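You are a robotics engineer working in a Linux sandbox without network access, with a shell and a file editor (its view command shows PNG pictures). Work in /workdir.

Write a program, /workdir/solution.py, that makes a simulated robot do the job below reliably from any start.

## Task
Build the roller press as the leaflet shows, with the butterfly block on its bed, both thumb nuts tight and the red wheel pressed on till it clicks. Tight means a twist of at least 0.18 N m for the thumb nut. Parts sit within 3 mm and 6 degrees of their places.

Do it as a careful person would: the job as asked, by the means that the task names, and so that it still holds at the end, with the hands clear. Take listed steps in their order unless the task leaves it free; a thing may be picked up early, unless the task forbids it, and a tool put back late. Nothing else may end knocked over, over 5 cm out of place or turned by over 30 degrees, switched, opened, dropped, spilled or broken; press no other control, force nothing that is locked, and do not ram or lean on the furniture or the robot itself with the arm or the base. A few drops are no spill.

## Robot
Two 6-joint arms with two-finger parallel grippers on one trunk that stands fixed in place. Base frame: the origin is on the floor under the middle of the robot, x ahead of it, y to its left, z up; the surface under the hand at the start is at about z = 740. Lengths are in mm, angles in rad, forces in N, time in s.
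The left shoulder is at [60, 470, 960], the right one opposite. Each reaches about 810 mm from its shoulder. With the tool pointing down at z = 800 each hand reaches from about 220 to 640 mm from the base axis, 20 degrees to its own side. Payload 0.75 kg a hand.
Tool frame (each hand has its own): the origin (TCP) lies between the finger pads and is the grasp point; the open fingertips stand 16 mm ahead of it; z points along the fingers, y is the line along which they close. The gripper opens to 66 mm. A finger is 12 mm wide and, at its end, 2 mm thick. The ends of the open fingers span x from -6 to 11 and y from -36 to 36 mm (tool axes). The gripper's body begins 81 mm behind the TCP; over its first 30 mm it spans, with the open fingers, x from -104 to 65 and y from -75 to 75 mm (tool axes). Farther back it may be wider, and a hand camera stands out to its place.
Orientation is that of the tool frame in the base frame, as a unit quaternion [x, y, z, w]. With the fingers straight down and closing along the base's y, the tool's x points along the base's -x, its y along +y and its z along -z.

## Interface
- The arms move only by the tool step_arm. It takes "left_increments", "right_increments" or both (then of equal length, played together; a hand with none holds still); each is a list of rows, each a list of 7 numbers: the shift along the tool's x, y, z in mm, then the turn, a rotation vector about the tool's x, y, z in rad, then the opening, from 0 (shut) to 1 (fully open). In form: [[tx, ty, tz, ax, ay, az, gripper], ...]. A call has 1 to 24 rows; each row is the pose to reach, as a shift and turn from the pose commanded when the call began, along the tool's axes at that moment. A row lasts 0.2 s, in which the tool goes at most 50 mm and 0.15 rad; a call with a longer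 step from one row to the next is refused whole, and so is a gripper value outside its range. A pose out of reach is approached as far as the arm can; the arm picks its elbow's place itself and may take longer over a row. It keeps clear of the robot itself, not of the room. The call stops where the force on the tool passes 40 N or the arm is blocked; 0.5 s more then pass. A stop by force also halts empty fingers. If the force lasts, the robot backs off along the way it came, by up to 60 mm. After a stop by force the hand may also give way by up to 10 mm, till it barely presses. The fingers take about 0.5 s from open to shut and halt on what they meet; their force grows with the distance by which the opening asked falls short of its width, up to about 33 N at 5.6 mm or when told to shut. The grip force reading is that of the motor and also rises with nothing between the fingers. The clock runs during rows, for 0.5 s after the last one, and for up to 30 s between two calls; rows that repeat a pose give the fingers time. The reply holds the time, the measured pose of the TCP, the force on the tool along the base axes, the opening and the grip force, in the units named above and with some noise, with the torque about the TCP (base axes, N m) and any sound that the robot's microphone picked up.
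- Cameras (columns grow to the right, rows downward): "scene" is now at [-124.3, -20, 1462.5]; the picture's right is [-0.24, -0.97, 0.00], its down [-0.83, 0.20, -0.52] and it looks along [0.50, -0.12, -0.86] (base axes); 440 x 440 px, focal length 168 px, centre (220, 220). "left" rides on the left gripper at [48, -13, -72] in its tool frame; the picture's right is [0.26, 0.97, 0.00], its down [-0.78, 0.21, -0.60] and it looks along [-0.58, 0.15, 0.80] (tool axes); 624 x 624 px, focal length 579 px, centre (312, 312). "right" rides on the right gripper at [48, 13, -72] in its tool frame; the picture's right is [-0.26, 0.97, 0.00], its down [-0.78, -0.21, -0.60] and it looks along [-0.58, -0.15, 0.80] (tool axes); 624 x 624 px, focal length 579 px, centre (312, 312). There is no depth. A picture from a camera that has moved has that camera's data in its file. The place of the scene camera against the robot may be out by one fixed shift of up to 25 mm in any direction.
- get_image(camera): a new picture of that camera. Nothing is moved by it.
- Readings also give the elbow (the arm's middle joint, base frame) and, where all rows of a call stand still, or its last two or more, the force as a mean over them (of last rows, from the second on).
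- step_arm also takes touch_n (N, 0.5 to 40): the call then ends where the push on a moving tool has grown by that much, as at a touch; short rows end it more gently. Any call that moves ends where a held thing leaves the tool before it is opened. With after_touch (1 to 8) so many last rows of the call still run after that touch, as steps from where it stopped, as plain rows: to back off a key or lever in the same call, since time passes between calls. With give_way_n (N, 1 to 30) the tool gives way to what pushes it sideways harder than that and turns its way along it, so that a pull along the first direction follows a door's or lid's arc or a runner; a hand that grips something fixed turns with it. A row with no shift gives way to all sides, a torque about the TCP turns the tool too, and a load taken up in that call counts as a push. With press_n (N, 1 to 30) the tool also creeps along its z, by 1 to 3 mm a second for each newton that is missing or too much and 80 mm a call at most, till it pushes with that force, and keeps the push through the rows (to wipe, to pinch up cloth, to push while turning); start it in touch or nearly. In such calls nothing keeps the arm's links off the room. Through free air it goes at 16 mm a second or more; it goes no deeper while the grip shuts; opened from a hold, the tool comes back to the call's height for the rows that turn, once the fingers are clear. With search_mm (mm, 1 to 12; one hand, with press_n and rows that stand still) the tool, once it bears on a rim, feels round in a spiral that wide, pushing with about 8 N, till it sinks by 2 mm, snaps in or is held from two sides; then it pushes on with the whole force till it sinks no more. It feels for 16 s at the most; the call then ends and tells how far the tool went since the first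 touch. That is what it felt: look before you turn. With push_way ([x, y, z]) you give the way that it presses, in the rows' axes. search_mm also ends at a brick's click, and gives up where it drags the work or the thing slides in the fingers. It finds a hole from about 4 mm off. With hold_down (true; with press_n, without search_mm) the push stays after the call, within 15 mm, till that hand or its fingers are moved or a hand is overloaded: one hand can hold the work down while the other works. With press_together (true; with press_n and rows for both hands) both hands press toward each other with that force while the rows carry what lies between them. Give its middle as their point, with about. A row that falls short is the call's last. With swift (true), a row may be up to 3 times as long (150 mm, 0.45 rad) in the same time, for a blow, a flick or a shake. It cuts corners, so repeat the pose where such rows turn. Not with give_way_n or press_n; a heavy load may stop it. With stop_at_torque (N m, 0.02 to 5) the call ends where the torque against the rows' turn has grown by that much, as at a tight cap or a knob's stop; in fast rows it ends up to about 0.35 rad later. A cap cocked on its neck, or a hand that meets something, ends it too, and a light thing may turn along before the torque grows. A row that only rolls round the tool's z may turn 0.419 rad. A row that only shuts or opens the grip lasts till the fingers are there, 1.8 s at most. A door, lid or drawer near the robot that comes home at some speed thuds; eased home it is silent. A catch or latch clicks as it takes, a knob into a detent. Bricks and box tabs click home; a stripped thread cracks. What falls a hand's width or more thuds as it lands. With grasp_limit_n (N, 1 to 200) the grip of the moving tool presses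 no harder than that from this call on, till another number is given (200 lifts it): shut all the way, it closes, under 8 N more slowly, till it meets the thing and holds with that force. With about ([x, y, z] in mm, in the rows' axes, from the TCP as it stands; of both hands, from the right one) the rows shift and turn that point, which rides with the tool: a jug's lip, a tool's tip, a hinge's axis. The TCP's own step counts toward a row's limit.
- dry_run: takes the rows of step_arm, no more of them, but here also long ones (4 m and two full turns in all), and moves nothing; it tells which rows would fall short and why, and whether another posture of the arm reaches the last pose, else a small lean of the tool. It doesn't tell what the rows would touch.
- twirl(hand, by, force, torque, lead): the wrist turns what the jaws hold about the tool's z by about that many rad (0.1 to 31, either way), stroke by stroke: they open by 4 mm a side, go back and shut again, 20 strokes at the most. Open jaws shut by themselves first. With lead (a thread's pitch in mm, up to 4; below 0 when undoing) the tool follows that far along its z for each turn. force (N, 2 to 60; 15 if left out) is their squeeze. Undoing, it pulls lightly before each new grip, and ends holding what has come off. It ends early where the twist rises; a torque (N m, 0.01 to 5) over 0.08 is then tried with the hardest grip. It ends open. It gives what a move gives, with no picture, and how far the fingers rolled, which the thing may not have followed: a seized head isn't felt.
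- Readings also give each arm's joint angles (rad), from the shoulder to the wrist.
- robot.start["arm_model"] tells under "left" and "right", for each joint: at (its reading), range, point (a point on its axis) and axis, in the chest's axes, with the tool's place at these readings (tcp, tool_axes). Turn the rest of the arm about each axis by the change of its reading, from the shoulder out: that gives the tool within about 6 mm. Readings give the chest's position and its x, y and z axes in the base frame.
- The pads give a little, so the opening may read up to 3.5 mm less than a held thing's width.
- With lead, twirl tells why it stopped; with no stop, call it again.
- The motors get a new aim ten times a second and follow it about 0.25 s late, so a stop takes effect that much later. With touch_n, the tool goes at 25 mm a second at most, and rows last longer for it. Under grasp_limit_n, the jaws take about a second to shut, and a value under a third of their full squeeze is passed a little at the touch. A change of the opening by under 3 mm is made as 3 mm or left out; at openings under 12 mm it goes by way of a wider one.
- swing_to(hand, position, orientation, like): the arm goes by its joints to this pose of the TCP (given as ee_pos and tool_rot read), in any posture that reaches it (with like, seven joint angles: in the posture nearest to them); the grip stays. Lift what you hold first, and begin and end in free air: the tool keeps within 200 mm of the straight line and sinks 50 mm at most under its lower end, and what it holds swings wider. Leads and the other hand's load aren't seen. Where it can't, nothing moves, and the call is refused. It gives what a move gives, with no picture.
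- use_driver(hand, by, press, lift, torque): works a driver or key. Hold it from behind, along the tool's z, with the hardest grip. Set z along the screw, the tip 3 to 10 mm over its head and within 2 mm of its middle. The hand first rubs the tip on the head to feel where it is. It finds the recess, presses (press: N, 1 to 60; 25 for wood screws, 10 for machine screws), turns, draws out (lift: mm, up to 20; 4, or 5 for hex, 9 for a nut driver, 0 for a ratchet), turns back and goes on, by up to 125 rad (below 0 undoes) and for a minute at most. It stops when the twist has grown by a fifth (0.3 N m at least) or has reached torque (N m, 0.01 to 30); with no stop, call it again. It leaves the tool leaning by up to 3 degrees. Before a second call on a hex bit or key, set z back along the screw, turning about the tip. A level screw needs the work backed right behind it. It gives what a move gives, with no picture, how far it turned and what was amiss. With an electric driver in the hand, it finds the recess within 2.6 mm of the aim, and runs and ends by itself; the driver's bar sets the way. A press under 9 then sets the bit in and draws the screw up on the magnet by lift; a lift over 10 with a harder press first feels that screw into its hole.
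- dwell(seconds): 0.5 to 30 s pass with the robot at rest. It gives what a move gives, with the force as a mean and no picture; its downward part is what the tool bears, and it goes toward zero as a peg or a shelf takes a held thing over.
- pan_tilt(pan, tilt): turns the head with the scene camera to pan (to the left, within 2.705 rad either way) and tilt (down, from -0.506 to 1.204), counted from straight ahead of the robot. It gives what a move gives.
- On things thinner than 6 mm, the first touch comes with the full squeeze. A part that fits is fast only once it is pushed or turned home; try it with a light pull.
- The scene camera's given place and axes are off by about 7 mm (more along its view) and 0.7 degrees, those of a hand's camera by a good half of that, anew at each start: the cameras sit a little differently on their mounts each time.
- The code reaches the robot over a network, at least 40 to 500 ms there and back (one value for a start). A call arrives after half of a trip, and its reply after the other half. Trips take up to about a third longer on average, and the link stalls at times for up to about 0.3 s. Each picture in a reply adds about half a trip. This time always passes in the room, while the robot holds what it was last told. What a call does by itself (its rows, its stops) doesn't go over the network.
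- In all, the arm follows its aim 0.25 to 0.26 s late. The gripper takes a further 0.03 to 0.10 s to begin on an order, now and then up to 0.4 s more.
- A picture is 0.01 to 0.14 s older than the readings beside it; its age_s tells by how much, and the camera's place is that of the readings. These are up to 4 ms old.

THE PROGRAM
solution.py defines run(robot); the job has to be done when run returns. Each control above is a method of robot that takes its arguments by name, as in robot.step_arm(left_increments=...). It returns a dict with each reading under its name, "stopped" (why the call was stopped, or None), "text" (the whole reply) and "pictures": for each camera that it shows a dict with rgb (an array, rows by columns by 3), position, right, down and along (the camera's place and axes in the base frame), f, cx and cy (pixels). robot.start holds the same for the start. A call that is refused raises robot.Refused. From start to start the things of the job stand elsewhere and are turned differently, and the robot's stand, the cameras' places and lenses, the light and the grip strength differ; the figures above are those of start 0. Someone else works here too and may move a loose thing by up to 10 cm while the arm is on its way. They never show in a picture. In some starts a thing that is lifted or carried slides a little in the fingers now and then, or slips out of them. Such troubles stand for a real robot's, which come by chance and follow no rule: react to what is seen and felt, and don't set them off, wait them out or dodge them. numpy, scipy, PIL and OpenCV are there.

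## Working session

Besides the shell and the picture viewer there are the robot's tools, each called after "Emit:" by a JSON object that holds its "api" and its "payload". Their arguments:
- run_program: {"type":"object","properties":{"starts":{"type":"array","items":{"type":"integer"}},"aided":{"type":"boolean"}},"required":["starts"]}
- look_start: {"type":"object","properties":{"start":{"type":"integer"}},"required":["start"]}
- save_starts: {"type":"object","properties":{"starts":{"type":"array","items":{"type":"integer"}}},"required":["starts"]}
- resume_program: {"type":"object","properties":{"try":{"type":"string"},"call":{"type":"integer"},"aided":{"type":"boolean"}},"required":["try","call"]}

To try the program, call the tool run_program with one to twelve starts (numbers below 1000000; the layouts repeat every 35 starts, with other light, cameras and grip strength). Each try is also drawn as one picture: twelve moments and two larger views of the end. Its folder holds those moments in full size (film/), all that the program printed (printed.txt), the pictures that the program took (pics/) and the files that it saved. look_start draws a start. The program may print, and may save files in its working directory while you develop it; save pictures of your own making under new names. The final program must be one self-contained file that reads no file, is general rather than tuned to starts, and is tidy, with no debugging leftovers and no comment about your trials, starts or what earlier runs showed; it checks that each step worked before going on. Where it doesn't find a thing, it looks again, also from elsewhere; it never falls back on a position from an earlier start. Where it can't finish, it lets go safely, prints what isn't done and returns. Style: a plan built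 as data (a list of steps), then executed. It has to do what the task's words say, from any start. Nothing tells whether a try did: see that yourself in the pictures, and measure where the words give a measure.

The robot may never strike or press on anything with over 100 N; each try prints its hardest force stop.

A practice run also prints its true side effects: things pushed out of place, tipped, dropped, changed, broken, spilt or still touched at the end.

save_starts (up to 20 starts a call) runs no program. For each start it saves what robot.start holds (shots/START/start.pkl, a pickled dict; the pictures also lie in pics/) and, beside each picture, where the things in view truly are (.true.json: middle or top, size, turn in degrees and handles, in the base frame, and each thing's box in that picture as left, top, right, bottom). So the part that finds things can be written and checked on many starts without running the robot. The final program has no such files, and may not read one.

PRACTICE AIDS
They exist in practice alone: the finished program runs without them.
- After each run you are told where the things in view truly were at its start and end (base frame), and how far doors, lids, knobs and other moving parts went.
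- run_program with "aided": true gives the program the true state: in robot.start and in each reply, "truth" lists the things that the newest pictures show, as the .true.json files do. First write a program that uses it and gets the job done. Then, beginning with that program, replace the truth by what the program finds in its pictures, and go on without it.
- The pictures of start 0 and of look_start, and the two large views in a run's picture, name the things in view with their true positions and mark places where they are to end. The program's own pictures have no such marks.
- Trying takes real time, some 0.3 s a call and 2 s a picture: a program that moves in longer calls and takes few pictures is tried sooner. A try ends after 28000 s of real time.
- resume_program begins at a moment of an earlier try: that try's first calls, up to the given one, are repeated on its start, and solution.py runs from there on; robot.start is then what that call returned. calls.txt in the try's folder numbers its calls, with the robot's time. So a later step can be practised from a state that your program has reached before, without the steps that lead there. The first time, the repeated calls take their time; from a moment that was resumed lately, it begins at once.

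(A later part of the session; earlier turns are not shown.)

```bash
cd /workdir/dev; cat world.py reach.py
```

```text
from sight import *
from arm import *

TABLE = 740.0
FINGER = Solid(finger_pieces(), 2.5)
PALMS = {"left": Solid(palm_pieces(-1)), "right": Solid(palm_pieces(1)), "either": Solid(palm_pieces(-1, 1))}
FOREARM = Solid([prism(circle(38, n=8), 2, -20, 320)])
UPPER_ARM = Solid([np.vstack([box(-30, 30, -45, 45, 0, 10), box(-30, 90, -45, 45, 290, 335)])])


def hand_solids(tool, opening, name="either"):
    side = pose((0, opening / 2, 0))
    return [(FINGER, tool @ side), (FINGER, tool @ np.diag([1.0, -1, 1, 1]) @ side), (PALMS[name], tool)]


def arm_solids(arm, q=None):
    frames = arm.frames(arm.q if q is None else q)
    return hand_solids(frames[-1] @ arm.slack.value, arm.width, arm.name) + [(FOREARM, frames[2]), (UPPER_ARM, frames[1])]


def upright_cov(T, mm, degrees):
    """A doubt given along the room's axes, in the axes of the pose T."""
    A = adjoint(pose(R=T[:3, :3].T))
    return A @ np.diag(spread(mm, degrees) ** 2) @ A.T


def grip_cov(T, mm, degrees):
    """A doubt given about the fingers' pads, in the axes of a thing that has the pose T in the hand."""
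    A = adjoint(inv(T) @ PAD)
    return A @ np.diag(spread(mm, degrees) ** 2) @ A.T


class Thing:
    """A thing whose pose is known relative to what carries it: the table, a hand or the base."""

    def __init__(self, kind, belief, T, cov):
        self.kind, self.shape, self.belief = kind, kind.shape, belief
        self.carrier, self.place = None, belief.add(T, cov)
        self.credit, self.way_out = 0.0, np.array(UP)
        self.width = self.opening = OPEN

    def pose(self):
        return self.place.value if self.carrier is None else self.carrier.pose() @ self.place.value

    def middle(self):
        return apply(self.pose(), self.shape.middle)

    def doubt(self):
        J = np.zeros((6, len(self.belief.cov))) if self.carrier is None else self.carrier.doubt()
        J[:, self.place.at] += adjoint(self.pose())
        return J

    def relative(self, frame):
        """How this thing moves against another thing or a hand with each unknown, in its own axes."""
        return adjoint(inv(self.pose())) @ (self.doubt() - (0 if frame is None else frame.doubt()))

    def hand_to(self, carrier):
        T = self.pose()
        self.belief.rebase(self.place, self.relative(carrier))
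        self.carrier, self.place.value = carrier, T if carrier is None else inv(carrier.pose()) @ T

    def turn(self, twin):
        """Counts the thing as turned in a way that leaves it looking the same."""
        J = np.zeros((6, len(self.belief.cov)))
        J[:, self.place.at] = adjoint(inv(twin))
        self.belief.rebase(self.place, J)
        self.place.value = self.place.value @ twin

    def unsettle(self, mm, degrees):
        self.belief.loosen(self.place, upright_cov(self.pose(), mm, degrees))

    def slide(self, mm, degrees):
        """Adds doubt as to how a thing sits between the fingers."""
        self.belief.loosen(self.place, grip_cov(self.place.value, (mm, 0.4, mm), (0.6, degrees, 0.6)))

    def pin(self, frame, local, sigma):
        """Takes in that the thing has this pose in the frame, give or take sigma along its own axes."""
        error = untwist(inv(self.pose()) @ (local if frame is None else frame.pose() @ local))
        self.belief.impose(self.relative(frame), error, sigma)

    def lay_flat(self):
        T = self.pose()
        level = pose((*T[:2, 3], TABLE + 2 * (self.kind is BASE)), rot("z", yaw_of(T)))
        self.pin(None, level, spread((1e3, 1e3, 0.3), (0.05, 0.05, 1e3)))


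class World:
    """The things on the table, as the pictures show them."""

    def __init__(self, belief, arms):
        self.belief, self.arms, self.things = belief, arms, []
        self.missed, self.stands = {}, []

    def of(self, kind):
        """The things of a kind, the best attested first."""
        return sorted((thing for thing in self.things if thing.kind is kind), key=lambda thing: -thing.credit)[:kind.count]

    def real(self):
        return [thing for thing in self.things if thing in self.of(thing.kind)]

    def picture(self, data, eye):
        back, covers = inv(eye.camera()), []
        for arm in self.arms:
            J = adjoint(inv(arm.tool())) @ (arm.doubt() - eye.camera_doubt(eye.q))
            unsure = min(np.sqrt(np.trace((J @ self.belief.cov @ J.T)[:3, :3])), 10)
            covers += [(solid, back @ T, 0.5 + unsure) for solid, T in arm_solids(arm)[:2 if arm is eye else 5]]
        return Picture(data, eye, covers)

    def blockers(self, picture, but=None):
        back = inv(picture.pose())
        others = [thing for thing in self.real() if thing is not but and thing.kind is not BOARD and thing.credit > 0.3]
        return picture.covers + [(thing.shape, back @ thing.pose(), 0.15) for thing in others]

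    def sight_doubt(self, picture, thing):
        J = adjoint(inv(thing.pose())) @ (thing.doubt() - picture.eye.camera_doubt(picture.q))
        return J, J @ self.belief.cov @ J.T

    def fit(self, picture, thing, more=0):
        cov = self.sight_doubt(picture, thing)[1] + 3 * self.floor(picture, thing) + more
        known = thing.carrier is not None or thing.credit > 1
        return picture.fit(thing.shape, inv(picture.pose()) @ thing.pose(), cov, self.blockers(picture, thing), known=known)

    def learn(self, picture, thing, fit):
        J = self.sight_doubt(picture, thing)[0]
        trusted = thing.kind is BASE or thing.credit > 0.55 and not thing.kind.fixed
        self.belief.measure(J, fit.pull, fit.information, self.floor(picture, thing), None if trusted else thing.place)

    def floor(self, picture, thing):
        """How finely a pose can be told from a picture at best."""
        ray = apply(inv(thing.pose()), picture.pose()[:3, 3]) - thing.shape.middle
        mm = 0.25 * np.linalg.norm(ray) / picture.f + 2 * thing.kind.fixed
        cov = np.diag(spread(mm, 0.05 + 30 * mm / thing.shape.radius) ** 2)
        cov[:3, :3] += np.outer(ray, ray) * max(0.15 / thing.shape.radius, 0.005 * (thing.kind is not BASE)) ** 2
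        A = adjoint(pose(thing.shape.middle))
        return A @ cov @ A.T

    def match(self, picture, thing):
        """Fits a thing to a picture, also where it has shifted, and learns from the fit if it is a good one."""
        fit = self.fit(picture, thing)
        if fit and fit.share > 0.3 and (fit.quality < 0.65 or fit.surprise > 25):
            if thing.carrier is picture.eye:
                fit = self.fit_slid(picture, thing, fit) or fit
            elif thing.carrier not in self.arms:
                fit = self.fit_shoved(picture, thing, fit) or fit
        if fit and fit.good:
            self.learn(picture, thing, fit)
        return fit

    def fit_shoved(self, picture, thing, fit):
        """A clearly better fit, if there is one, of a thing that may have been shoved a little."""
        wide = self.fit(picture, thing, upright_cov(thing.pose(), 6, 4))
        if wide is None or wide.verdict < max(fit.verdict + 0.12, 0.15):
            return None
        thing.unsettle(6, 4)
        return wide

    def fit_slid(self, picture, thing, fit):
        """A clearly better fit, if there is one, of a thing that may have swung or slid between the fingers."""
        tool, hold, blockers = thing.carrier.tool(), thing.place.value, self.blockers(picture, thing)
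        hand, cov = inv(picture.pose()) @ tool, self.sight_doubt(picture, thing)[1] + self.floor(picture, thing)
        guesses = [shifted(hold, -by * tool[2, :3] * (1, 0, 1)) for by in (0, 5, 10, 15)]
        guesses += [PAD @ pose(R=rot("y", angle)) @ inv(PAD) @ hold for angle in (-40, -25, -12, 12, 25, 40)]
        fits = [picture.fit(thing.shape, hand @ T, cov + grip_cov(T, (3, 0.5, 3), (0.5, 5, 0.5)), blockers, known=True) for T in guesses]
        best = max(filter(None, fits), key=lambda fit: fit.quality * min(fit.share, 0.5), default=None)
        if best is None or best.quality < max(0.48, fit.verdict + 0.52):
            return None
        change = untwist(inv(hand @ PAD) @ best.T @ inv(hold) @ PAD) * (1, 0, 1, 0, 1, 0)
        thing.place.value = PAD @ twist(change) @ inv(PAD) @ hold
        thing.slide(2, 3)
        return self.fit(picture, thing)

    def match_fingers(self, picture):
        """Learns from the hand's own fingertips how its camera sits. False if they are not made out."""
        arm, floor = picture.eye, np.diag(spread(0.15, 0.2) ** 2)
        tips = Shape(mirrored([finger_pieces()[0] + (0, arm.width / 2, 0)], 1), ["black"], step=1)
        J = adjoint(inv(arm.tool())) @ (arm.doubt() - arm.camera_doubt(arm.q))
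        cov, T = J @ self.belief.cov @ J.T + floor, inv(arm.lens.value)
        fits = [picture.fit(tips, T, cov, [], shifted(T, by)) for by in [(0, 0, 0), *4 * np.eye(3), *-4 * np.eye(3)]]
        fit = max(filter(None, fits), key=lambda fit: fit.edges, default=None)
        if fit is None or fit.edges < 0.6:
            return False
        self.belief.measure(J, fit.pull, fit.information, floor)
        return True

    def examine(self, picture, thing):
        """Fits a loose thing, and tries whether it lies in another way than was thought."""
        fit = self.match(picture, thing)
        doubtful = fit and fit.share > 0.6 and fit.quality < (0.7 if thing.kind.rocks else 0.4)
        if doubtful and thing.credit <= 1 and not thing.kind.fixed:
            fit = self.challenge(picture, thing, fit)
        if fit and fit.good and thing.kind is WHEEL:
            self.find_hole(picture, thing)
        return fit

    def find_hole(self, picture, wheel):
        """Tells the wheel's two faces apart by the dark hole in one of them."""
        T = inv(picture.pose()) @ wheel.pose()
        facing = unit(inv(T)[:3, 3])[0]
        rings = apply(T, flat(np.vstack([circle(1.8, n=8), circle(9, n=8)]), 0, 9 * np.sign(facing)))
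        if abs(facing) > 0.25 and picture.shows(rings, self.blockers(picture, wheel)).all():
            x, y = picture.pixels(rings).round().astype(int).T
            inner, outer = np.median(picture.rgb[y, x, 0].reshape(2, 8), axis=1)
            if (inner < 0.8 * outer) != (facing < 0):
                wheel.turn(pose(R=rot("z", 180)))

    def review(self, picture):
        """Checks the loose things against a picture and forgets those that have gone."""
        for thing in sorted(self.things, key=lambda thing: -thing.credit * thing.shape.radius):
            if thing.carrier is None:
                fit = self.examine(picture, thing)
                if fit and fit.share > 0.35 and thing.credit <= 1:
                    thing.credit = min(thing.credit + fit.share * fit.verdict, 1)
                if thing.credit < 0:
                    self.forget(thing)
                elif any(other.credit >= thing.credit for other in self.rivals(thing.kind, thing.pose()) if other is not thing):
                    self.things.remove(thing)

    def rivals(self, kind, T):
        return [thing for thing in self.things if thing.kind.fixed == kind.fixed and clash(thing, kind, T)]

    def forget(self, thing):
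        self.things.remove(thing)
        self.missed[thing.kind] = np.append(thing.middle()[:2], TABLE)

    def middle(self):
        """The middle of the work area, between the two boards."""
        marks = [board.middle()[:2] - (0, np.copysign(280, board.middle()[1])) for board in self.of(BOARD)]
        marks = marks or [base.middle()[:2] for base in self.of(BASE)] or [self.arms[0].shoulder[:2, 3] * (1, 0) + (400, 0)]
        return np.mean(marks, axis=0)

    def on_table(self, point):
        behind = [apply(inv(leaflet.pose()), point) for leaflet in self.of(LEAFLET)]
        return 200 < point[0] < 950 and abs(point[1]) < 750 and not any(x > -10 and abs(y) < 220 for x, y, _ in behind)

    def search(self, picture, kind, tries=8):
        """Looks all over a picture for things of a kind that are not known yet."""
        C, blockers = picture.pose(), self.blockers(picture)

        def wanted(ray):
            point = meets(C, ray, kind.height)
            return self.on_table(point) and picture.shows(apply(inv(C), [point]), [(solid, T, 2) for solid, T, _ in blockers])[0]

        reach = np.linalg.norm(meets(C, np.array([0, 0, 1]), kind.height) - C[:3, 3])
        rays = itertools.islice(picture.blobs(kind.paint, kind.girth * picture.f / reach, wanted), tries)
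        for fit in contenders(picture, kind, rays, blockers):
            if fit.share > 0.45 and fit.quality > 0.5 and self.on_table(apply(C @ fit.T, kind.shape.middle)):
                self.adopt(picture, kind, fit)

    def challenge(self, picture, thing, fit):
        """Tries whether a loose thing lies in quite another way than was thought; gives the better fit."""
        ray = apply(inv(picture.pose()) @ thing.pose(), thing.kind.patch)
        for rival in contenders(picture, thing.kind, [ray / ray[2]], self.blockers(picture, thing))[:1]:
            unlike = min(shape_gap(thing.shape, rival.T @ twin, fit.T) for twin in thing.kind.twins) > 0.22
            if unlike and rival.quality > max(fit.quality + 0.05, 0.5):
                self.settle(picture, thing, rival)
                return rival
        return fit

    def settle(self, picture, thing, fit):
        """Forgets where a thing was, and takes it to rest on the table as the fit has it."""
        T = picture.pose() @ fit.T
        rest = shifted(T, (0, 0, TABLE + thing.kind.rise(T) - apply(T, thing.shape.middle)[2]))
        thing.carrier, thing.place.value = None, rest
        self.belief.loosen(thing.place, upright_cov(T, (60, 60, 5), 20), keep=0)
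        fit.pull = fit.information @ untwist(inv(rest) @ T)
        thing.credit = 0.0
        self.learn(picture, thing, fit)
        thing.credit = fit.share * fit.verdict
        if thing.kind is BOARD:
            thing.lay_flat()

    def adopt(self, picture, kind, fit):
        """Takes a find for a thing, unless a better one fills that space."""
        T, credit = picture.pose() @ fit.T, fit.share * fit.verdict
        rivals = self.rivals(kind, T)
        if any(thing.credit >= credit for thing in rivals):
            return
        thing = Thing(kind, self.belief, T, np.zeros(6))
        self.settle(picture, thing, fit)
        self.things = [other for other in self.things if other not in rivals] + [thing]
        if kind is WHEEL:
            self.find_hole(picture, thing)


def meets(camera, ray, height):
    """Where a camera's ray comes down to a height over the table."""
    way = camera[:3, :3] @ ray
    return camera[:3, 3] + way * (TABLE + height - camera[2, 3]) / min(way[2], -0.05)


def contenders(picture, kind, rays, blockers):
    """The fits of a kind that rests on the table near these rays, the best first."""
    C, shape, guesses, fits = picture.pose(), kind.shape, [], []
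    for ray in rays:
        patches = [apply(T, kind.patch) for T in kind.stances]
        poses = inv(C) @ [shifted(T, meets(C, ray, patch[2]) - patch) for T, patch in zip(kind.stances, patches)]
        guesses += picture.scan(shape, poses, [1 if T[2, 2] > 0.8 else 0.85 for T in kind.stances])
    guesses = [T for score, T in sorted(guesses, key=lambda guess: -guess[0])[:4 + 3 * kind.count] if score > 0.12]
    guesses += [T @ pose(R=rot("z", 180)) for T in guesses[:2] if not (kind.same_turned or kind.fixed or kind is NUT)]
    for T in guesses:
        middle = apply(T, shape.middle)
        T = shifted(C @ T, meets(C, middle, kind.rise(C @ T)) - apply(C, middle))
        cov = upright_cov(T, 4 + shape.radius / 25, (8, 8, 8) if kind.rocks else (2.5, 2.5, 6))
        fits.append(picture.fit(shape, inv(C) @ T, cov, blockers))
    return sorted(filter(None, fits), key=lambda fit: -fit.share * fit.verdict)


def clash(thing, kind, T):
    """Whether a thing of this kind at T would stand in much the same place as the thing."""
    A = inv(thing.pose()) @ T
    if kind.fixed:
        return kind is thing.kind and np.linalg.norm(A[:2, 3]) < 260
    inside = [(a.distance(apply(M, b.spots)) < 2).mean() for a, b, M in ((thing.shape, kind.shape, A), (kind.shape, thing.shape, inv(A)))]
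    return max(inside) > 0.25
from world import *

SLAB = Solid([box(-400, 1400, -1200, 1200, TABLE - 200, TABLE)], 2000)
ROBOT_PLATE = Solid([box(-400, 188, -900, 900, 600, 850)], 25)
SHELF = Solid([box(0, 500, 0, 600, -100, 310)], 25)
SWEEP = Solid([prism(circle(115, n=12), 2, -160, -75)], 25)
HAND_OUTLINE = np.insert(np.vstack([*finger_pieces(), *palm_pieces(-1, 1)]), 3, 1, axis=1)
BACK_OFF = 45.0
HOVER = 14.0


class Room:
    """A set of obstacles."""

    def __init__(self, obstacles):
        self.obstacles = [(solid, T, inv(T)) for solid, T in obstacles]
        self.backs = np.array([back for _, _, back in self.obstacles])
        self.low, self.high = np.array([(solid.low, solid.high) for solid, _ in obstacles]).transpose(1, 0, 2)

    def gap(self, movers, limit):
        """How near the movers come to an obstacle, or limit if that is less."""
        for solid, T in movers:
            middle = (self.backs @ T @ np.append(solid.middle, 1))[:, :3]
            apart = np.linalg.norm(middle - middle.clip(self.low, self.high), axis=1) - solid.radius
            for k in np.flatnonzero(apart < limit):
                other, _, back = self.obstacles[k]
                M = back @ T
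                limit = other.nearest(apply(M, solid.probes), limit)
                limit = solid.nearest(apply(inv(M), other.probes), limit)
                if limit <= 0:
                    return 0.0
        return limit


def obstacles(world, *but):
    """The table, the robot's own plate, the shelf to the left of the table, and the things."""
    furniture = [(SLAB, np.eye(4)), (ROBOT_PLATE, np.eye(4)), (SHELF, pose((*world.middle() + (35, 465), TABLE)))]
    return furniture + [(thing.shape, thing.pose()) for thing in world.real() if thing not in but]


def strain(q):
    """How awkward postures are: stretched out, near a joint's end, or out of reach (inf)."""
    stretched = np.maximum(0.95 - q[..., 2], 0) / 0.25
    cramped = np.maximum(0.25 - np.minimum(q - LOWEST, HIGHEST - q), 0) / 0.12
    return np.where(q[..., 2] > 0.42, stretched ** 2 + (cramped ** 2).sum(-1), np.inf)


class Grasp:
    """Where the tool is in a thing's frame while it holds it."""

    def __init__(self, T, width, cost=0.0):
        self.T, self.width, self.cost = T, width, cost


@functools.cache
def grasps(kind):
    """The grasps of a kind in which nothing but the pads touch it."""
    leans = [0] if kind is NUT else range(-140, 141, 10) if kind in (BEARING, PRESSER) else range(-70, 71, 10)
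    itself, found = Room([(kind.shape, np.eye(4))]), []
    for (across, width, point, cost), flip, lean in itertools.product(kind.pinches, (0, 180), leans):
        dip = 5 * (abs(np.sin(np.radians(lean))) + np.cos(np.radians(lean)) - 1)
        R = rot("z", 90 * (1 - across) + flip) @ DOWN @ rot("y", lean)
        T = pose(np.add(point, (0, 0, dip)), R) @ pose(-PAD[:3, 3] * (kind is not NUT, 1, 1))
        if all(itself.gap(hand_solids(T @ pose((0, 0, -back)), width + 6), 2) >= 2 for back in (0, 15, 30, 45)):
            found.append(Grasp(T, width, cost + (lean / 35) ** 2 + 2.5 * (0.6 + T[0, 2]) * (kind is WHEEL)))
    return found


class Berth:
    """A place at which a thing is taken up or put down, with the ways in which a hand can do so.

    The thing moves along way over the length of travel; the open hand moves along its fingers."""

    def __init__(self, kind, T, way, travel, room, spare, only=None):
        self.kind, self.T, self.room, self.spare, self.grasps = kind, T, room, spare, only or grasps(kind)
        self.way, self.travel = np.array(way, float), travel
        self.options = [(grasp, T @ twin @ grasp.T) for grasp in self.grasps for twin in kind.twins]
        self.index = np.repeat(np.arange(len(self.grasps)), len(kind.twins))
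        self.tools = np.array([tool for _, tool in self.options])
        self.stations = np.stack([self.tools @ pose((0, 0, -BACK_OFF)), self.tools, shifted(self.tools, self.way * travel)], 1)
        self.crowding = np.where(self.tools[:, 2, 2] < -0.25, np.nan, np.inf)
        self.chosen = {}

    def serving(self, only):
        """The same berth for these grasps."""
        return self if only is self.grasps else Berth(self.kind, self.T, self.way, self.travel, self.room, self.spare, only)

    def twin(self, k):
        return self.kind.twins[k % len(self.kind.twins)]

    def opening(self, k):
        return min(self.options[k][0].width + self.spare, OPEN)

    def tightness(self, k):
        """The cost of the hand's coming close to other things with option k."""
        if np.isnan(self.crowding[k]):
            grasp, tool = self.options[k]
            sweep = [(tool @ pose((0, 0, -back)), self.opening(k)) for back in np.linspace(0, BACK_OFF, 4)]
            sweep += [(shifted(tool, self.way * up), grasp.width) for up in np.arange(self.travel, 0, -15)]
            gap = 6.0
            for T, opening in sweep:
                gap = gap and self.room.gap(hand_solids(T, opening), gap)
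            self.crowding[k] = ((6 - gap) / 3) ** 2 if gap > 0.9 else np.inf
        return self.crowding[k]

    def strains(self, arm, frames=np.eye(4), wanted=True):
        """The arm's strain for each option that is wanted, with the berth put into each of the frames."""
        live = np.flatnonzero((self.crowding != np.inf) & wanted)
        tools = frames[..., None, None, :, :] @ self.stations[live]
        q = arm.joints(tools, rough=True)
        costs = np.full(frames.shape[:-2] + (len(self.options),), np.inf)
        x, z = np.moveaxis(tools[..., 1:, [0, 2], :] @ HAND_OUTLINE.T, -2, 0)
        steady = (abs(q - q[..., 1:2, :]).max((-1, -2)) < 1) & ((x > ROBOT_PLATE.high[0]) | (z > ROBOT_PLATE.high[2])).all((-1, -2))
        costs[..., live] = np.where(steady, strain(q) @ (0.2, 0.4, 0.4), np.inf)
        return costs

    def best(self, arm):
        """For each grasp, the cheapest option and its cost."""
        if arm not in self.chosen:
            costs = self.strains(arm).reshape(-1, len(self.kind.twins))
            for g, row in enumerate(costs):
                least = np.inf
                for k in np.argsort(row):
                    row[k] = row[k] + self.tightness(g * len(row) + k) if row[k] < least - 0.3 else np.inf
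                    least = min(least, row[k])
            self.chosen[arm] = np.arange(len(costs)) * costs.shape[1] + costs.argmin(1), costs.min(1)
        return self.chosen[arm]

    def costs_in(self, arms, frames, given):
        """The least cost in each of the frames, over the arms and over the grasps that have a cost given."""
        costs = []
        for arm, prior in zip(arms, given):
            prior = (prior + np.array([grasp.cost for grasp in self.grasps]))[self.index]
            own = [self.tightness(k) if cost < prior.min() + 4 else np.inf for k, cost in enumerate(prior)] + prior
            costs.append((self.strains(arm, frames, own < own.min() + 4) + own).min(1))
        return np.min(costs, axis=0)

    def costs(self, arms):
        return [self.best(arm)[1] for arm in arms]


class Anywhere(Berth):
    """Stands in for a berth that is yet to be chosen, and so counts as within easy reach."""

    def strains(self, arm):
        return np.where(self.crowding == np.inf, np.inf, 0)


class Hold:
    """Stands in for the berth of a thing that is in a hand already: only the grasp that it is held by will do."""

    def __init__(self, thing):
        self.arm, self.grasps = thing.carrier, [Grasp(inv(thing.place.value), thing.carrier.width + 0.8)]

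    def best(self, arm):
        return [0], np.array([0 if arm is self.arm else np.inf])

    def costs(self, arms):
        return [self.best(arm)[1] for arm in arms]


class Carry:
    """The easiest way for one of the arms to take a thing from one berth to another in one grip."""

    def __init__(self, thing, pick, place, arms):
        self.thing, self.pick, self.place = thing, pick, place.serving(pick.grasps)
        costs = np.add(pick.costs(arms), self.place.costs(arms)) + [grasp.cost for grasp in pick.grasps]
        a, g = np.unravel_index(costs.argmin(), costs.shape)
        self.cost, self.arm = costs[a, g], arms[a]
        self.taking, self.putting = pick.best(self.arm)[0][g], self.place.best(self.arm)[0][g]


def movers(arm, q, held):
    """The parts of an arm that may meet something, with what it holds."""
    solids = arm_solids(arm, q)[:4]
    return solids + [(thing.shape, solids[2][1] @ thing.place.value) for thing in held]


def route(arm, goal, room, held, margin=18.0):
    """A clear way to the goal, as three paths of joint angles: up and out, across, and in. None if there is none."""

    @functools.cache
    def clear(a, b, need):
        count = int(abs(np.subtract(b, a)) @ (600, 600, 450, 200, 250, 120) / 25) + 2
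        stations = np.random.default_rng(0).permutation(np.linspace(a, b, count))
        return all(room.gap(movers(arm, q, held), need) >= need for q in stations)

    def open_path(path, need):
        return all(clear(tuple(a), tuple(b), need) for a, b in zip(path, path[1:]))

    def ways_out(q):
        T, gap = arm.tool(q), room.gap(movers(arm, q, held), margin)
        home = unit((arm.shoulder - T)[:3, 3] * (1, 1, 0))
        ways = [np.array([q])]
        for lean in (np.zeros(3), 0.55 * home, -T[:3, 2] / max(-T[2, 2], 0.5) * (1, 1, 0)):
            way = [q, *arm.joints(np.array([shifted(T, up * (lean + UP)) for up in range(30, 181, 30)]))]
            for n in range(1, len(way)):
                if not (abs(way[n] - way[n - 1]).max() < 0.5 and open_path(way[n - 1:n + 1], 0.6 * gap - 0.5)):
                    break
                ways.append(np.array(way[:n + 1]))
        return ways

    legs = [(out, np.array([out[-1], *over, back[-1]]), back[::-1]) for out, back, over
            in itertools.product(ways_out(arm.q), ways_out(goal), ([], [parked(arm)]))]
    legs.sort(key=lambda paths: np.linalg.norm(np.diff(np.vstack(paths), axis=0)[:, :3], axis=1).sum())
    for need in (margin, margin / 2):
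        for paths in legs:
            if all(clear(end, end, need) for end in map(tuple, paths[1])) and open_path(paths[1], need):
                return [path[1:] for path in paths]
    return None


def parked(arm):
    return arm.joints(pose((290, 0.9 * arm.shoulder[1, 3], 1020), DOWN))


def views(arm, focus, bearings, slopes, distances):
    """The joints and the camera poses at which an arm's camera looks at the focus."""
    ahead = np.degrees(np.arctan2(*(focus - arm.shoulder[:3, 3])[1::-1]))
    turns = Rotation.from_euler("ZY", [(ahead + b, s) for b in bearings for s in slopes], degrees=True).as_matrix()
    cameras = np.array([pose(focus - d * R[:, 0], R[:, [1, 2, 0]]) for R in turns for d in distances])
    q = arm.joints(cameras @ inv(arm.lens.value))
    easy = strain(q) < 3
    return q[easy], cameras[easy]
```

```bash
cd /workdir/dev; cat layout.py scout.py hands.py
```

```text
from reach import *

LIFT = 22.0
DETOUR = 9.0


def pick_berth(world, thing, *gone):
    if thing.carrier in world.arms:
        return Hold(thing)
    return Berth(thing.kind, thing.pose(), UP, LIFT, Room(obstacles(world, thing, *gone)), 10)


def place_berth(step, frame, room):
    way = frame[:3, :3] @ step.way
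    return Berth(step.kind, shifted(frame @ step.place, way * step.short), way, step.travel + HOVER - step.short, room, 7)


def choose_site(world, steps):
    """The pose for the base, near the table's front edge, from which the arms can build with the least trouble."""
    base, (x, y) = world.of(BASE)[0], world.middle()
    here, gone = base.pose(), [base]
    ys, yaws = np.arange(-45, 86, 10) + y, np.arange(0, 360, 9)
    sites = np.array([pose((max(x - 140, 305), b, here[2, 3]), rot("z", yaw)) for b in ys for yaw in yaws])
    costs = abs((np.tile(yaws, len(ys)) - yaw_of(here) + 180) % 360 - 180) / 25 + 8 * sites[:, 0, 0] ** 2
    built = [(BASE.shape, np.eye(4)), (SLAB, pose((0, 0, -here[2, 3])))]
    for step in steps:
        place = place_berth(step, np.eye(4), Room(built))
        built.append((step.kind.shape, step.place))
        things = sorted(set(world.of(step.kind)) - set(gone), key=lambda thing: thing.middle()[0])[:1]
        detour = place.costs_in(world.arms, sites, (0, 0)) + DETOUR
        direct = [place.costs_in(world.arms, sites, pick_berth(world, thing, *gone).costs(world.arms)) for thing in things]
        costs += np.min([detour, *direct], axis=0, initial=80)
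        gone += things
    costs = uniform_filter(costs.reshape(len(ys), -1), 3, mode=("nearest", "wrap")).ravel()
    others = [thing for thing in world.real() if thing is not base]
    boards = Room([(thing.shape, thing.pose()) for thing in others])
    parts = Room([(thing.shape, thing.pose()) for thing in others if thing.kind is not BOARD])
    for site in sites[np.argsort(costs)]:
        if boards.gap([(BASE.shape, site)], 8) >= 8 and parts.gap([(BASE.shape, site)], 25) >= 25:
            return site
    return here


def free_spots(world, thing):
    """Points between the arms at which a thing can stand clear of the others, on the table or on a board."""
    x, y = world.middle()
    radius = np.linalg.norm((thing.shape.corners - thing.shape.middle)[:, :2], axis=1).max()
    others = [apply(other.pose(), other.shape.corners) for other in world.real() if other is not thing and other.kind is not BOARD]
    spots = np.array([(a, b, TABLE) for a in np.arange(max(x - 175, 240), 560, 20) for b in np.arange(-260, 261, 20)])
    clear = spots[:, 0] - radius / 2 > x - 190
    for corners in others + world.stands:
        outline = ConvexHull(corners[:, :2]).equations
        clear &= (spots[:, :2] @ outline[:, :2].T + outline[:, 2]).max(1) > radius + 16
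    for board in world.of(BOARD):
        outside = (abs(apply(inv(board.pose()), spots)[:, :2]) - board.shape.high[:2]).max(1)
        clear &= abs(outside) > min(radius, 38) + 6
        spots[outside < 0, 2] += board.shape.high[2]
    return spots[clear]


def resting(kind, lie, sort=Berth):
    """The berth of a kind that lies in a given way on a bare top, with its middle over the origin."""
    corners = kind.shape.corners @ lie.T
    T = pose(-(lie @ kind.shape.middle) * (1, 1, 0) - (0, 0, corners[:, 2].min()), lie)
    return sort(kind, T, UP, LIFT, Room([(SLAB, pose((0, 0, -TABLE)))]), 10)


def relay(world, thing, pick, lie, *onward):
    """The cost of a detour by way of a spot on the table, from which the thing can go on to the berths given, and its first carry."""
    kind, spot = thing.kind, resting(thing.kind, lie)
    yaws = range(0, 360, 20) if kind is not NUT else [0]
    frames = np.array([pose(point, rot("z", yaw)) for point in free_spots(world, thing) for yaw in yaws])
    room, best = Room(obstacles(world, thing)), (np.inf, None)
    if len(frames):
        costs = sum(spot.serving(berth.grasps).costs_in(world.arms, frames, berth.costs(world.arms)) for berth in (pick, *onward))
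        for _ in range(12):
            k = costs.argmin()
            if costs[k] >= best[0] - 0.5:
                break
            real = Berth(kind, frames[k] @ spot.T, UP, LIFT, room, 10)
            carries = [Carry(thing, pick, real, world.arms), *(Carry(thing, real, place, world.arms) for place in onward)]
            best = cheapest([best, (sum(carry.cost for carry in carries), carries[0])])
            costs += 3 * (np.linalg.norm(frames[:, :3, 3] - frames[k, :3, 3], axis=1) < 30)
    return best


def cheapest(choices):
    return min([(np.inf, None), *choices], key=lambda choice: choice[0])


def next_carry(world, things, place):
    """The carry with which one of the things is best begun on its way to a place; None if there is none."""
    kind, direct = place.kind, [Carry(thing, pick_berth(world, thing), place, world.arms) for thing in things]
    best = cheapest((carry.cost, carry) for carry in direct)
    if best[0] > DETOUR:
        cost, carry = cheapest(relay(world, carry.thing, carry.pick, UPRIGHT, place) for carry in direct)
        best = cheapest([best, (cost + DETOUR - 3, carry)])
    if best[1] is None:
        standing = resting(kind, UPRIGHT, Anywhere)
        best = cheapest(relay(world, carry.thing, carry.pick, lie, standing) for carry in direct for lie in kind.lies)
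    return best[1]
from layout import *
from body import *


class Scout:
    """Takes the arms about safely and finds things with their cameras."""

    def __init__(self, robot):
        self.robot, self.body = robot, Body(robot)
        self.belief = self.body.belief
        self.world, self.head = World(self.belief, self.body.arms), Head(self.belief, robot.start)
        self.dice = np.random.default_rng(0)
        self.lenses = {arm: Picture(robot.start["pictures"][arm.name], arm, []) for arm in self.body.arms}

    def look(self, eye):
        return self.world.picture(self.robot.get_image(camera=eye.name)["pictures"][eye.name], eye)

    def held(self, arm):
        return [thing for thing in self.world.things if thing.carrier is arm]

    def room(self, arm, *but):
        return Room(obstacles(self.world, *self.held(arm), *but) + arm_solids(self.body.other(arm)))

    def travel(self, arm, q):
        """Takes an arm to a posture by a clear path. False if there is none."""
        paths = route(arm, q, self.room(arm), self.held(arm))
        for path, speed in zip(paths or (), (18, 32, 14)):
            if len(path):
                self.body.follow(arm, path, speed)
        return paths is not None

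    def go(self, arm, q):
        """Takes an arm to a posture; the other arm makes way if need be, unless its hand is busy."""
        if np.isnan(q).any():
            raise Trouble(f"a pose is out of the {arm.name} arm's reach")
        other = self.body.other(arm)
        busy = other.opening < OPEN
        stays = busy or Room(arm_solids(other)).gap(movers(arm, q, self.held(arm)), 70) >= 70
        if not (stays and self.travel(arm, q) or not busy and self.park(other) and self.travel(arm, q)):
            raise Trouble(f"no clear path for the {arm.name} arm")

    def park(self, arm):
        return abs(arm.q - parked(arm)).max() < 0.1 or self.travel(arm, parked(arm))

    def sight(self, arm, camera, points, blockers):
        """Which points an arm's camera would show from a pose."""
        back = inv(camera)
        fingers = [(solid, T, 2) for solid, T in hand_solids(inv(arm.lens.value), arm.width)[:2]]
        return self.lenses[arm].shows(apply(back, points), fingers + [(solid, back @ T, 1) for solid, T in blockers])

    def visit(self, arm, choices, also=()):
        """Takes an arm to the first of some postures that is clear, also of the solids given. False if none is."""
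        room = Room(obstacles(self.world, *self.held(arm)) + arm_solids(self.body.other(arm)) + list(also))
        for q in choices:
            if room.gap(movers(arm, q, self.held(arm)), 25) >= 25 and self.travel(arm, q):
                self.body.relax(arm)
                return True
        return False

    def face(self, arm, focus, subjects, also=(), bearings=range(-60, 61, 15), slopes=(25, 35, 45, 55), distances=(230, 280, 330, 390)):
        """Turns an arm's camera on the focus from where it best shows the subjects' edges near there."""
        q, cameras = views(arm, focus, bearings, slopes, distances)
        standing = [(thing.shape, thing.pose()) for thing in self.world.real() if thing.carrier not in self.body.arms]
        blockers = [(shape, T) for shape, T in standing if np.linalg.norm(apply(T, shape.middle) - focus) < 200] + list(also)
        worth = np.array([1 / np.linalg.norm(camera[:3, 3] - focus) for camera in cameras]) * np.exp(-0.3 * abs(q - arm.q).max(1))
        for shape, T in subjects:
            points = apply(T, shape.probes)
            points = points[np.argsort(np.linalg.norm(points - focus, axis=1))[:300]][::4]
            others = [(solid, P) for solid, P in blockers if not np.allclose(P, T)]
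            worth *= [self.sight(arm, camera, points, others).mean() + 0.02 for camera in cameras]
        return self.visit(arm, q[np.argsort(-worth)], also)

    def study(self, eye, kinds=PARTS):
        """Takes a picture, checks the known things against it and seeks those that are missing."""
        picture = self.look(eye)
        self.world.review(picture)
        for kind in kinds:
            if sum(thing.credit > 0.6 for thing in self.world.of(kind)) < kind.count:
                self.world.search(picture, kind)

    def get_bearings(self):
        """Finds the base and its surroundings, and learns from it how the arms and cameras truly sit."""
        for arm in self.body.arms:
            self.body.regain(arm)
            self.body.follow(arm, [parked(arm)])
            self.world.match_fingers(self.look(arm))
        self.study(self.head, (LEAFLET, BASE, BOARD))
        base = self.find(BASE)
        base.lay_flat()
        for arm in self.body.arms:
            for bearing in (-35, 0, 35):
                if self.face(arm, base.middle(), [(base.shape, base.pose())], bearings=(bearing - 10, bearing, bearing + 10),
                             slopes=(40, 50, 60), distances=(300, 360)):
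                    self.study(arm, (BOARD,))
            self.park(arm)

    def sweep(self, kinds, done, near=None, most=24):
        """Looks over the table from one place after another, first near a point if given, till done() holds."""
        if done():
            return True
        x, y = self.world.middle()
        grid = np.array([(a, b, TABLE + 15) for a in np.arange(x - 170, x + 330, 40) for b in np.arange(y - 520, y + 460, 40)])
        grid = grid[[self.world.on_table(point) for point in grid]]
        need = np.where(grid[:, 0] < x + 160, 1, 0.3)
        if near is not None:
            need = 0.02 * need + np.exp(-(np.linalg.norm(grid - near, axis=1) / 90) ** 2)
        options = []
        for arm in self.body.arms:
            for focus in self.dice.permutation(grid)[::5]:
                for q, camera in zip(*views(arm, focus, (-30, 0, 30), (50, 65, 80), (320,))):
                    close = np.linalg.norm(grid - camera[:3, 3], axis=1) < 430
                    options.append((arm, q, close & self.sight(arm, camera, grid, [])))
        for _ in range(most):
            if done():
                return True
            options.sort(key=lambda option: -(option[2] @ need) * np.exp(-0.15 * abs(option[1] - option[0].q).max()))
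            while options and not self.visit(options[0][0], [options[0][1]]):
                options.pop(0)
            if options:
                arm, _, shown = options.pop(0)
                self.study(arm, kinds)
                known = [(thing.shape, thing.pose()) for thing in self.world.real() if not thing.kind.fixed]
                camera = arm.camera()
                screens = [(solid, T) for solid, T in known if solid.radius > 22]
                clear = self.sight(arm, camera, grid, screens) | np.any([solid.distance(apply(inv(T), grid)) < 5 for solid, T in known], axis=0)
                need *= np.where(shown, np.where(clear, 0.3, 0.7), 1)
        return done()

    def loose(self, kind, credit=0.25):
        return [thing for thing in self.world.of(kind) if thing.carrier is None and thing.credit > credit]

    def recount(self):
        """Looks round the places where things have gone missing."""
        for kind, near in list(self.world.missed.items()):
            if kind in PARTS:
                self.sweep([kind], lambda: sum(thing.credit > 0.3 for thing in self.world.of(kind)) == kind.count, near, 10)
        self.world.missed = {}

    def find(self, kind):
        """A loose thing of a kind; if none is known, it is looked for."""
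        if not self.sweep([kind], lambda: self.loose(kind)):
            raise Trouble(f"no {kind.name} is to be seen")
        return self.loose(kind)[0]

    def survey(self):
        kinds = (*PARTS, BOARD)
        self.sweep(kinds, lambda: all(len(self.loose(kind, 0.4)) == kind.count for kind in kinds), most=20)
        self.world.missed = {}
        self.world.stands = [apply(thing.pose(), thing.shape.corners) for thing in self.world.real()
                             if thing.kind in (CHEEK, REST, DRIVE, ROLLER, WHEEL, BED, BRIDGE)]
from scout import *


class Hands(Scout):
    """Takes things up and puts them down, by sight."""

    def watch(self, eye, *things):
        """Takes a picture and measures the things in it; gives the fit of the last."""
        picture = self.look(eye)
        return [self.world.match(picture, thing) for thing in things][-1]

    def inspect(self, eye, thing):
        """Makes sure from close by that a loose thing lies as was thought."""
        before = thing.pose()
        fit = self.world.examine(self.look(eye), thing)
        if fit is None or fit.quality < 0.33:
            self.world.forget(thing)
            raise Trouble(f"the {thing.kind.name} is not where it was")
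        if unlike(thing.shape, before, thing.pose(), 12, 15):
            raise Trouble(f"the {thing.kind.name} lies otherwise than it seemed")

    def take(self, arm, thing, berth, k):
        """Shuts a hand on a loose thing in the way of a berth's option."""
        grasp = berth.options[k][0]
        thing.turn(berth.twin(k))
        ready = lambda back: thing.pose() @ grasp.T @ pose((0, 0, -back))
        self.go(arm, arm.joints(ready(BACK_OFF)))
        if arm.opening < OPEN:
            self.body.grip(arm, OPEN)
        self.inspect(arm, thing)
        arm.opening = berth.opening(k)
        self.body.line(arm, ready(18), 6)
        self.watch(arm, thing)
        self.body.line(arm, ready(0), 5)
        if np.linalg.norm((arm.tool() - ready(0))[:3, 3] @ ready(0)[:3, :3] * (1, 0.6, 0.6)) > 1.5:
            self.body.advance(arm, (0, 0, 0), ready(0)[:3, 3], ready(0)[:3, 2])
        self.body.relax(arm)
        self.body.grip(arm, 0)
        if not -5 < arm.width - grasp.width < 2.5:
            thing.unsettle(5, 10)
            raise Trouble(f"the {thing.kind.name} is not between the fingers")
        thing.hand_to(arm)
        thing.width, thing.opening, thing.way_out = arm.width, berth.opening(k), np.array(UP)
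        self.belief.loosen(thing.place, grip_cov(inv(grasp.T), (0.7, 3, 0.7), (4, 1.5, 4)))
        J = np.zeros((6, len(self.belief.cov)))
        J[:, thing.place.at] = adjoint(thing.place.value)
        self.belief.impose(J, -untwist(thing.place.value @ grasp.T), spread((1e3, 0.5, 1e3), (1, 1e3, 1)))

    def check_grip(self, arm, thing, hold):
        """Makes sure that a thing is still between the fingers, and about as it was planned for."""
        if arm.width < thing.width - 6:
            raise Trouble(f"the {thing.kind.name} has slipped out")
        thing.slide(1, 1.5)
        self.watch(arm, thing)
        if unlike(thing.shape, hold, thing.place.value, 7, 10):
            raise Trouble(f"the {thing.kind.name} has slid in the fingers")

    def release(self, arm, opening, carrier=None):
        """Lets go of what a hand holds, and draws the hand back."""
        self.body.relax(arm)
        for thing in self.held(arm):
            thing.hand_to(carrier)
        self.body.grip(arm, opening)
        self.body.line(arm, arm.tool() @ pose((0, 0, -BACK_OFF)), 8)
        self.body.grip(arm, OPEN)

    def carry(self, carry):
        """Takes a thing up, if it is not in the hand yet, and brings it to the start of its way into a berth."""
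        arm, thing, place = carry.arm, carry.thing, carry.place
        loose = thing.carrier is None
        if loose:
            self.take(arm, thing, carry.pick, carry.taking)
        thing.turn(inv(place.twin(carry.putting)))
        hold = thing.place.value
        if loose:
            self.body.line(arm, shifted(arm.tool(), (0, 0, LIFT)), 6, free=False)
            self.draw_back(arm)
            self.check_grip(arm, thing, hold)
        self.go(arm, arm.joints(shifted(place.T, place.way * place.travel) @ inv(thing.place.value)))
        self.check_grip(arm, thing, hold)
        thing.opening = place.opening(carry.putting)

    def set_down(self, carry):
        """Stands a held thing on the spot that it hangs over."""
        arm, thing = carry.arm, carry.thing
        self.body.line(arm, carry.place.T @ inv(thing.place.value), 4, press=(thing.place.value[:3, 3], np.array([0, 0, -3])))
        self.release(arm, thing.opening)
        thing.unsettle(2, 3)
        self.world.examine(self.look(arm), thing)

    def draw_back(self, arm):
        """Takes a hand, with what it holds, clear of the things that it is among."""
        for _ in range(4):
            held = self.held(arm)
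            if self.room(arm).gap(movers(arm, arm.q, held), 2) >= 2:
                return
            self.body.line(arm, shifted(arm.tool(), 22 * (held[0].way_out if held else -arm.tool()[:3, 2])), 6, free=False)

    def haul(self, arm, base, stops):
        """Drags the base over the table through some poses."""
        hold = inv(base.place.value)
        for T in stops:
            for _ in range(3):
                self.body.follow(arm, [arm.joints(T @ hold)], 6, free=False, load=0.9 * arm.lag())
                if np.linalg.norm(untwist(inv(T @ hold) @ arm.tool()) / spread(14, 9)) < 1:
                    break
            else:
                return

    def bear_on(self, arm, point):
        """Sets shut fingertips down on a point."""
        T = poke(arm, point, self.room(arm))
        if T is None:
            raise Trouble(f"the {arm.name} hand cannot press there")
        self.go(arm, arm.joints(shifted(T, (0, 0, 30))))
        self.body.grip(arm, 0)
        self.body.line(arm, shifted(T, (0, 0, 6)), 6)
        self.body.advance(arm, TIP[:3, 3], point, -np.array(UP), 4)

    def let_up(self, arm):
        self.body.relax(arm)
        self.body.line(arm, shifted(arm.tool(), (0, 0, 35)), 8, free=False)
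        self.body.grip(arm, OPEN)

    def observe(self, arm, thing, host, poses):
        """Turns the other hand's camera on a held thing at the first of its poses to come, clear of them all."""
        also = [(SWEEP, T @ inv(thing.place.value)) for T in poses if thing.kind is NUT] + arm_solids(arm)
        also += [solid for T in poses for solid in hand_solids(T @ inv(thing.place.value), OPEN, arm.name)]
        focus = apply(poses[0], thing.shape.middle * (1, 1, 0))
        return self.face(self.body.other(arm), focus, [(thing.shape, poses[0]), (host.shape, host.pose())], also)


def turn_between(shape, A, B):
    """The angle in degrees between two poses of a shape."""
    if shape.spin is not None:
        return np.degrees(np.arccos(min(A[:3, shape.spin] @ B[:3, shape.spin], 1)))
    return np.degrees(np.linalg.norm(untwist(inv(A) @ B)[3:]))


def unlike(shape, A, B, mm, degrees):
    """Whether two poses of a shape differ by more than so much."""
    return np.linalg.norm(apply(A, shape.middle) - apply(B, shape.middle)) > mm or turn_between(shape, A, B) > degrees
```

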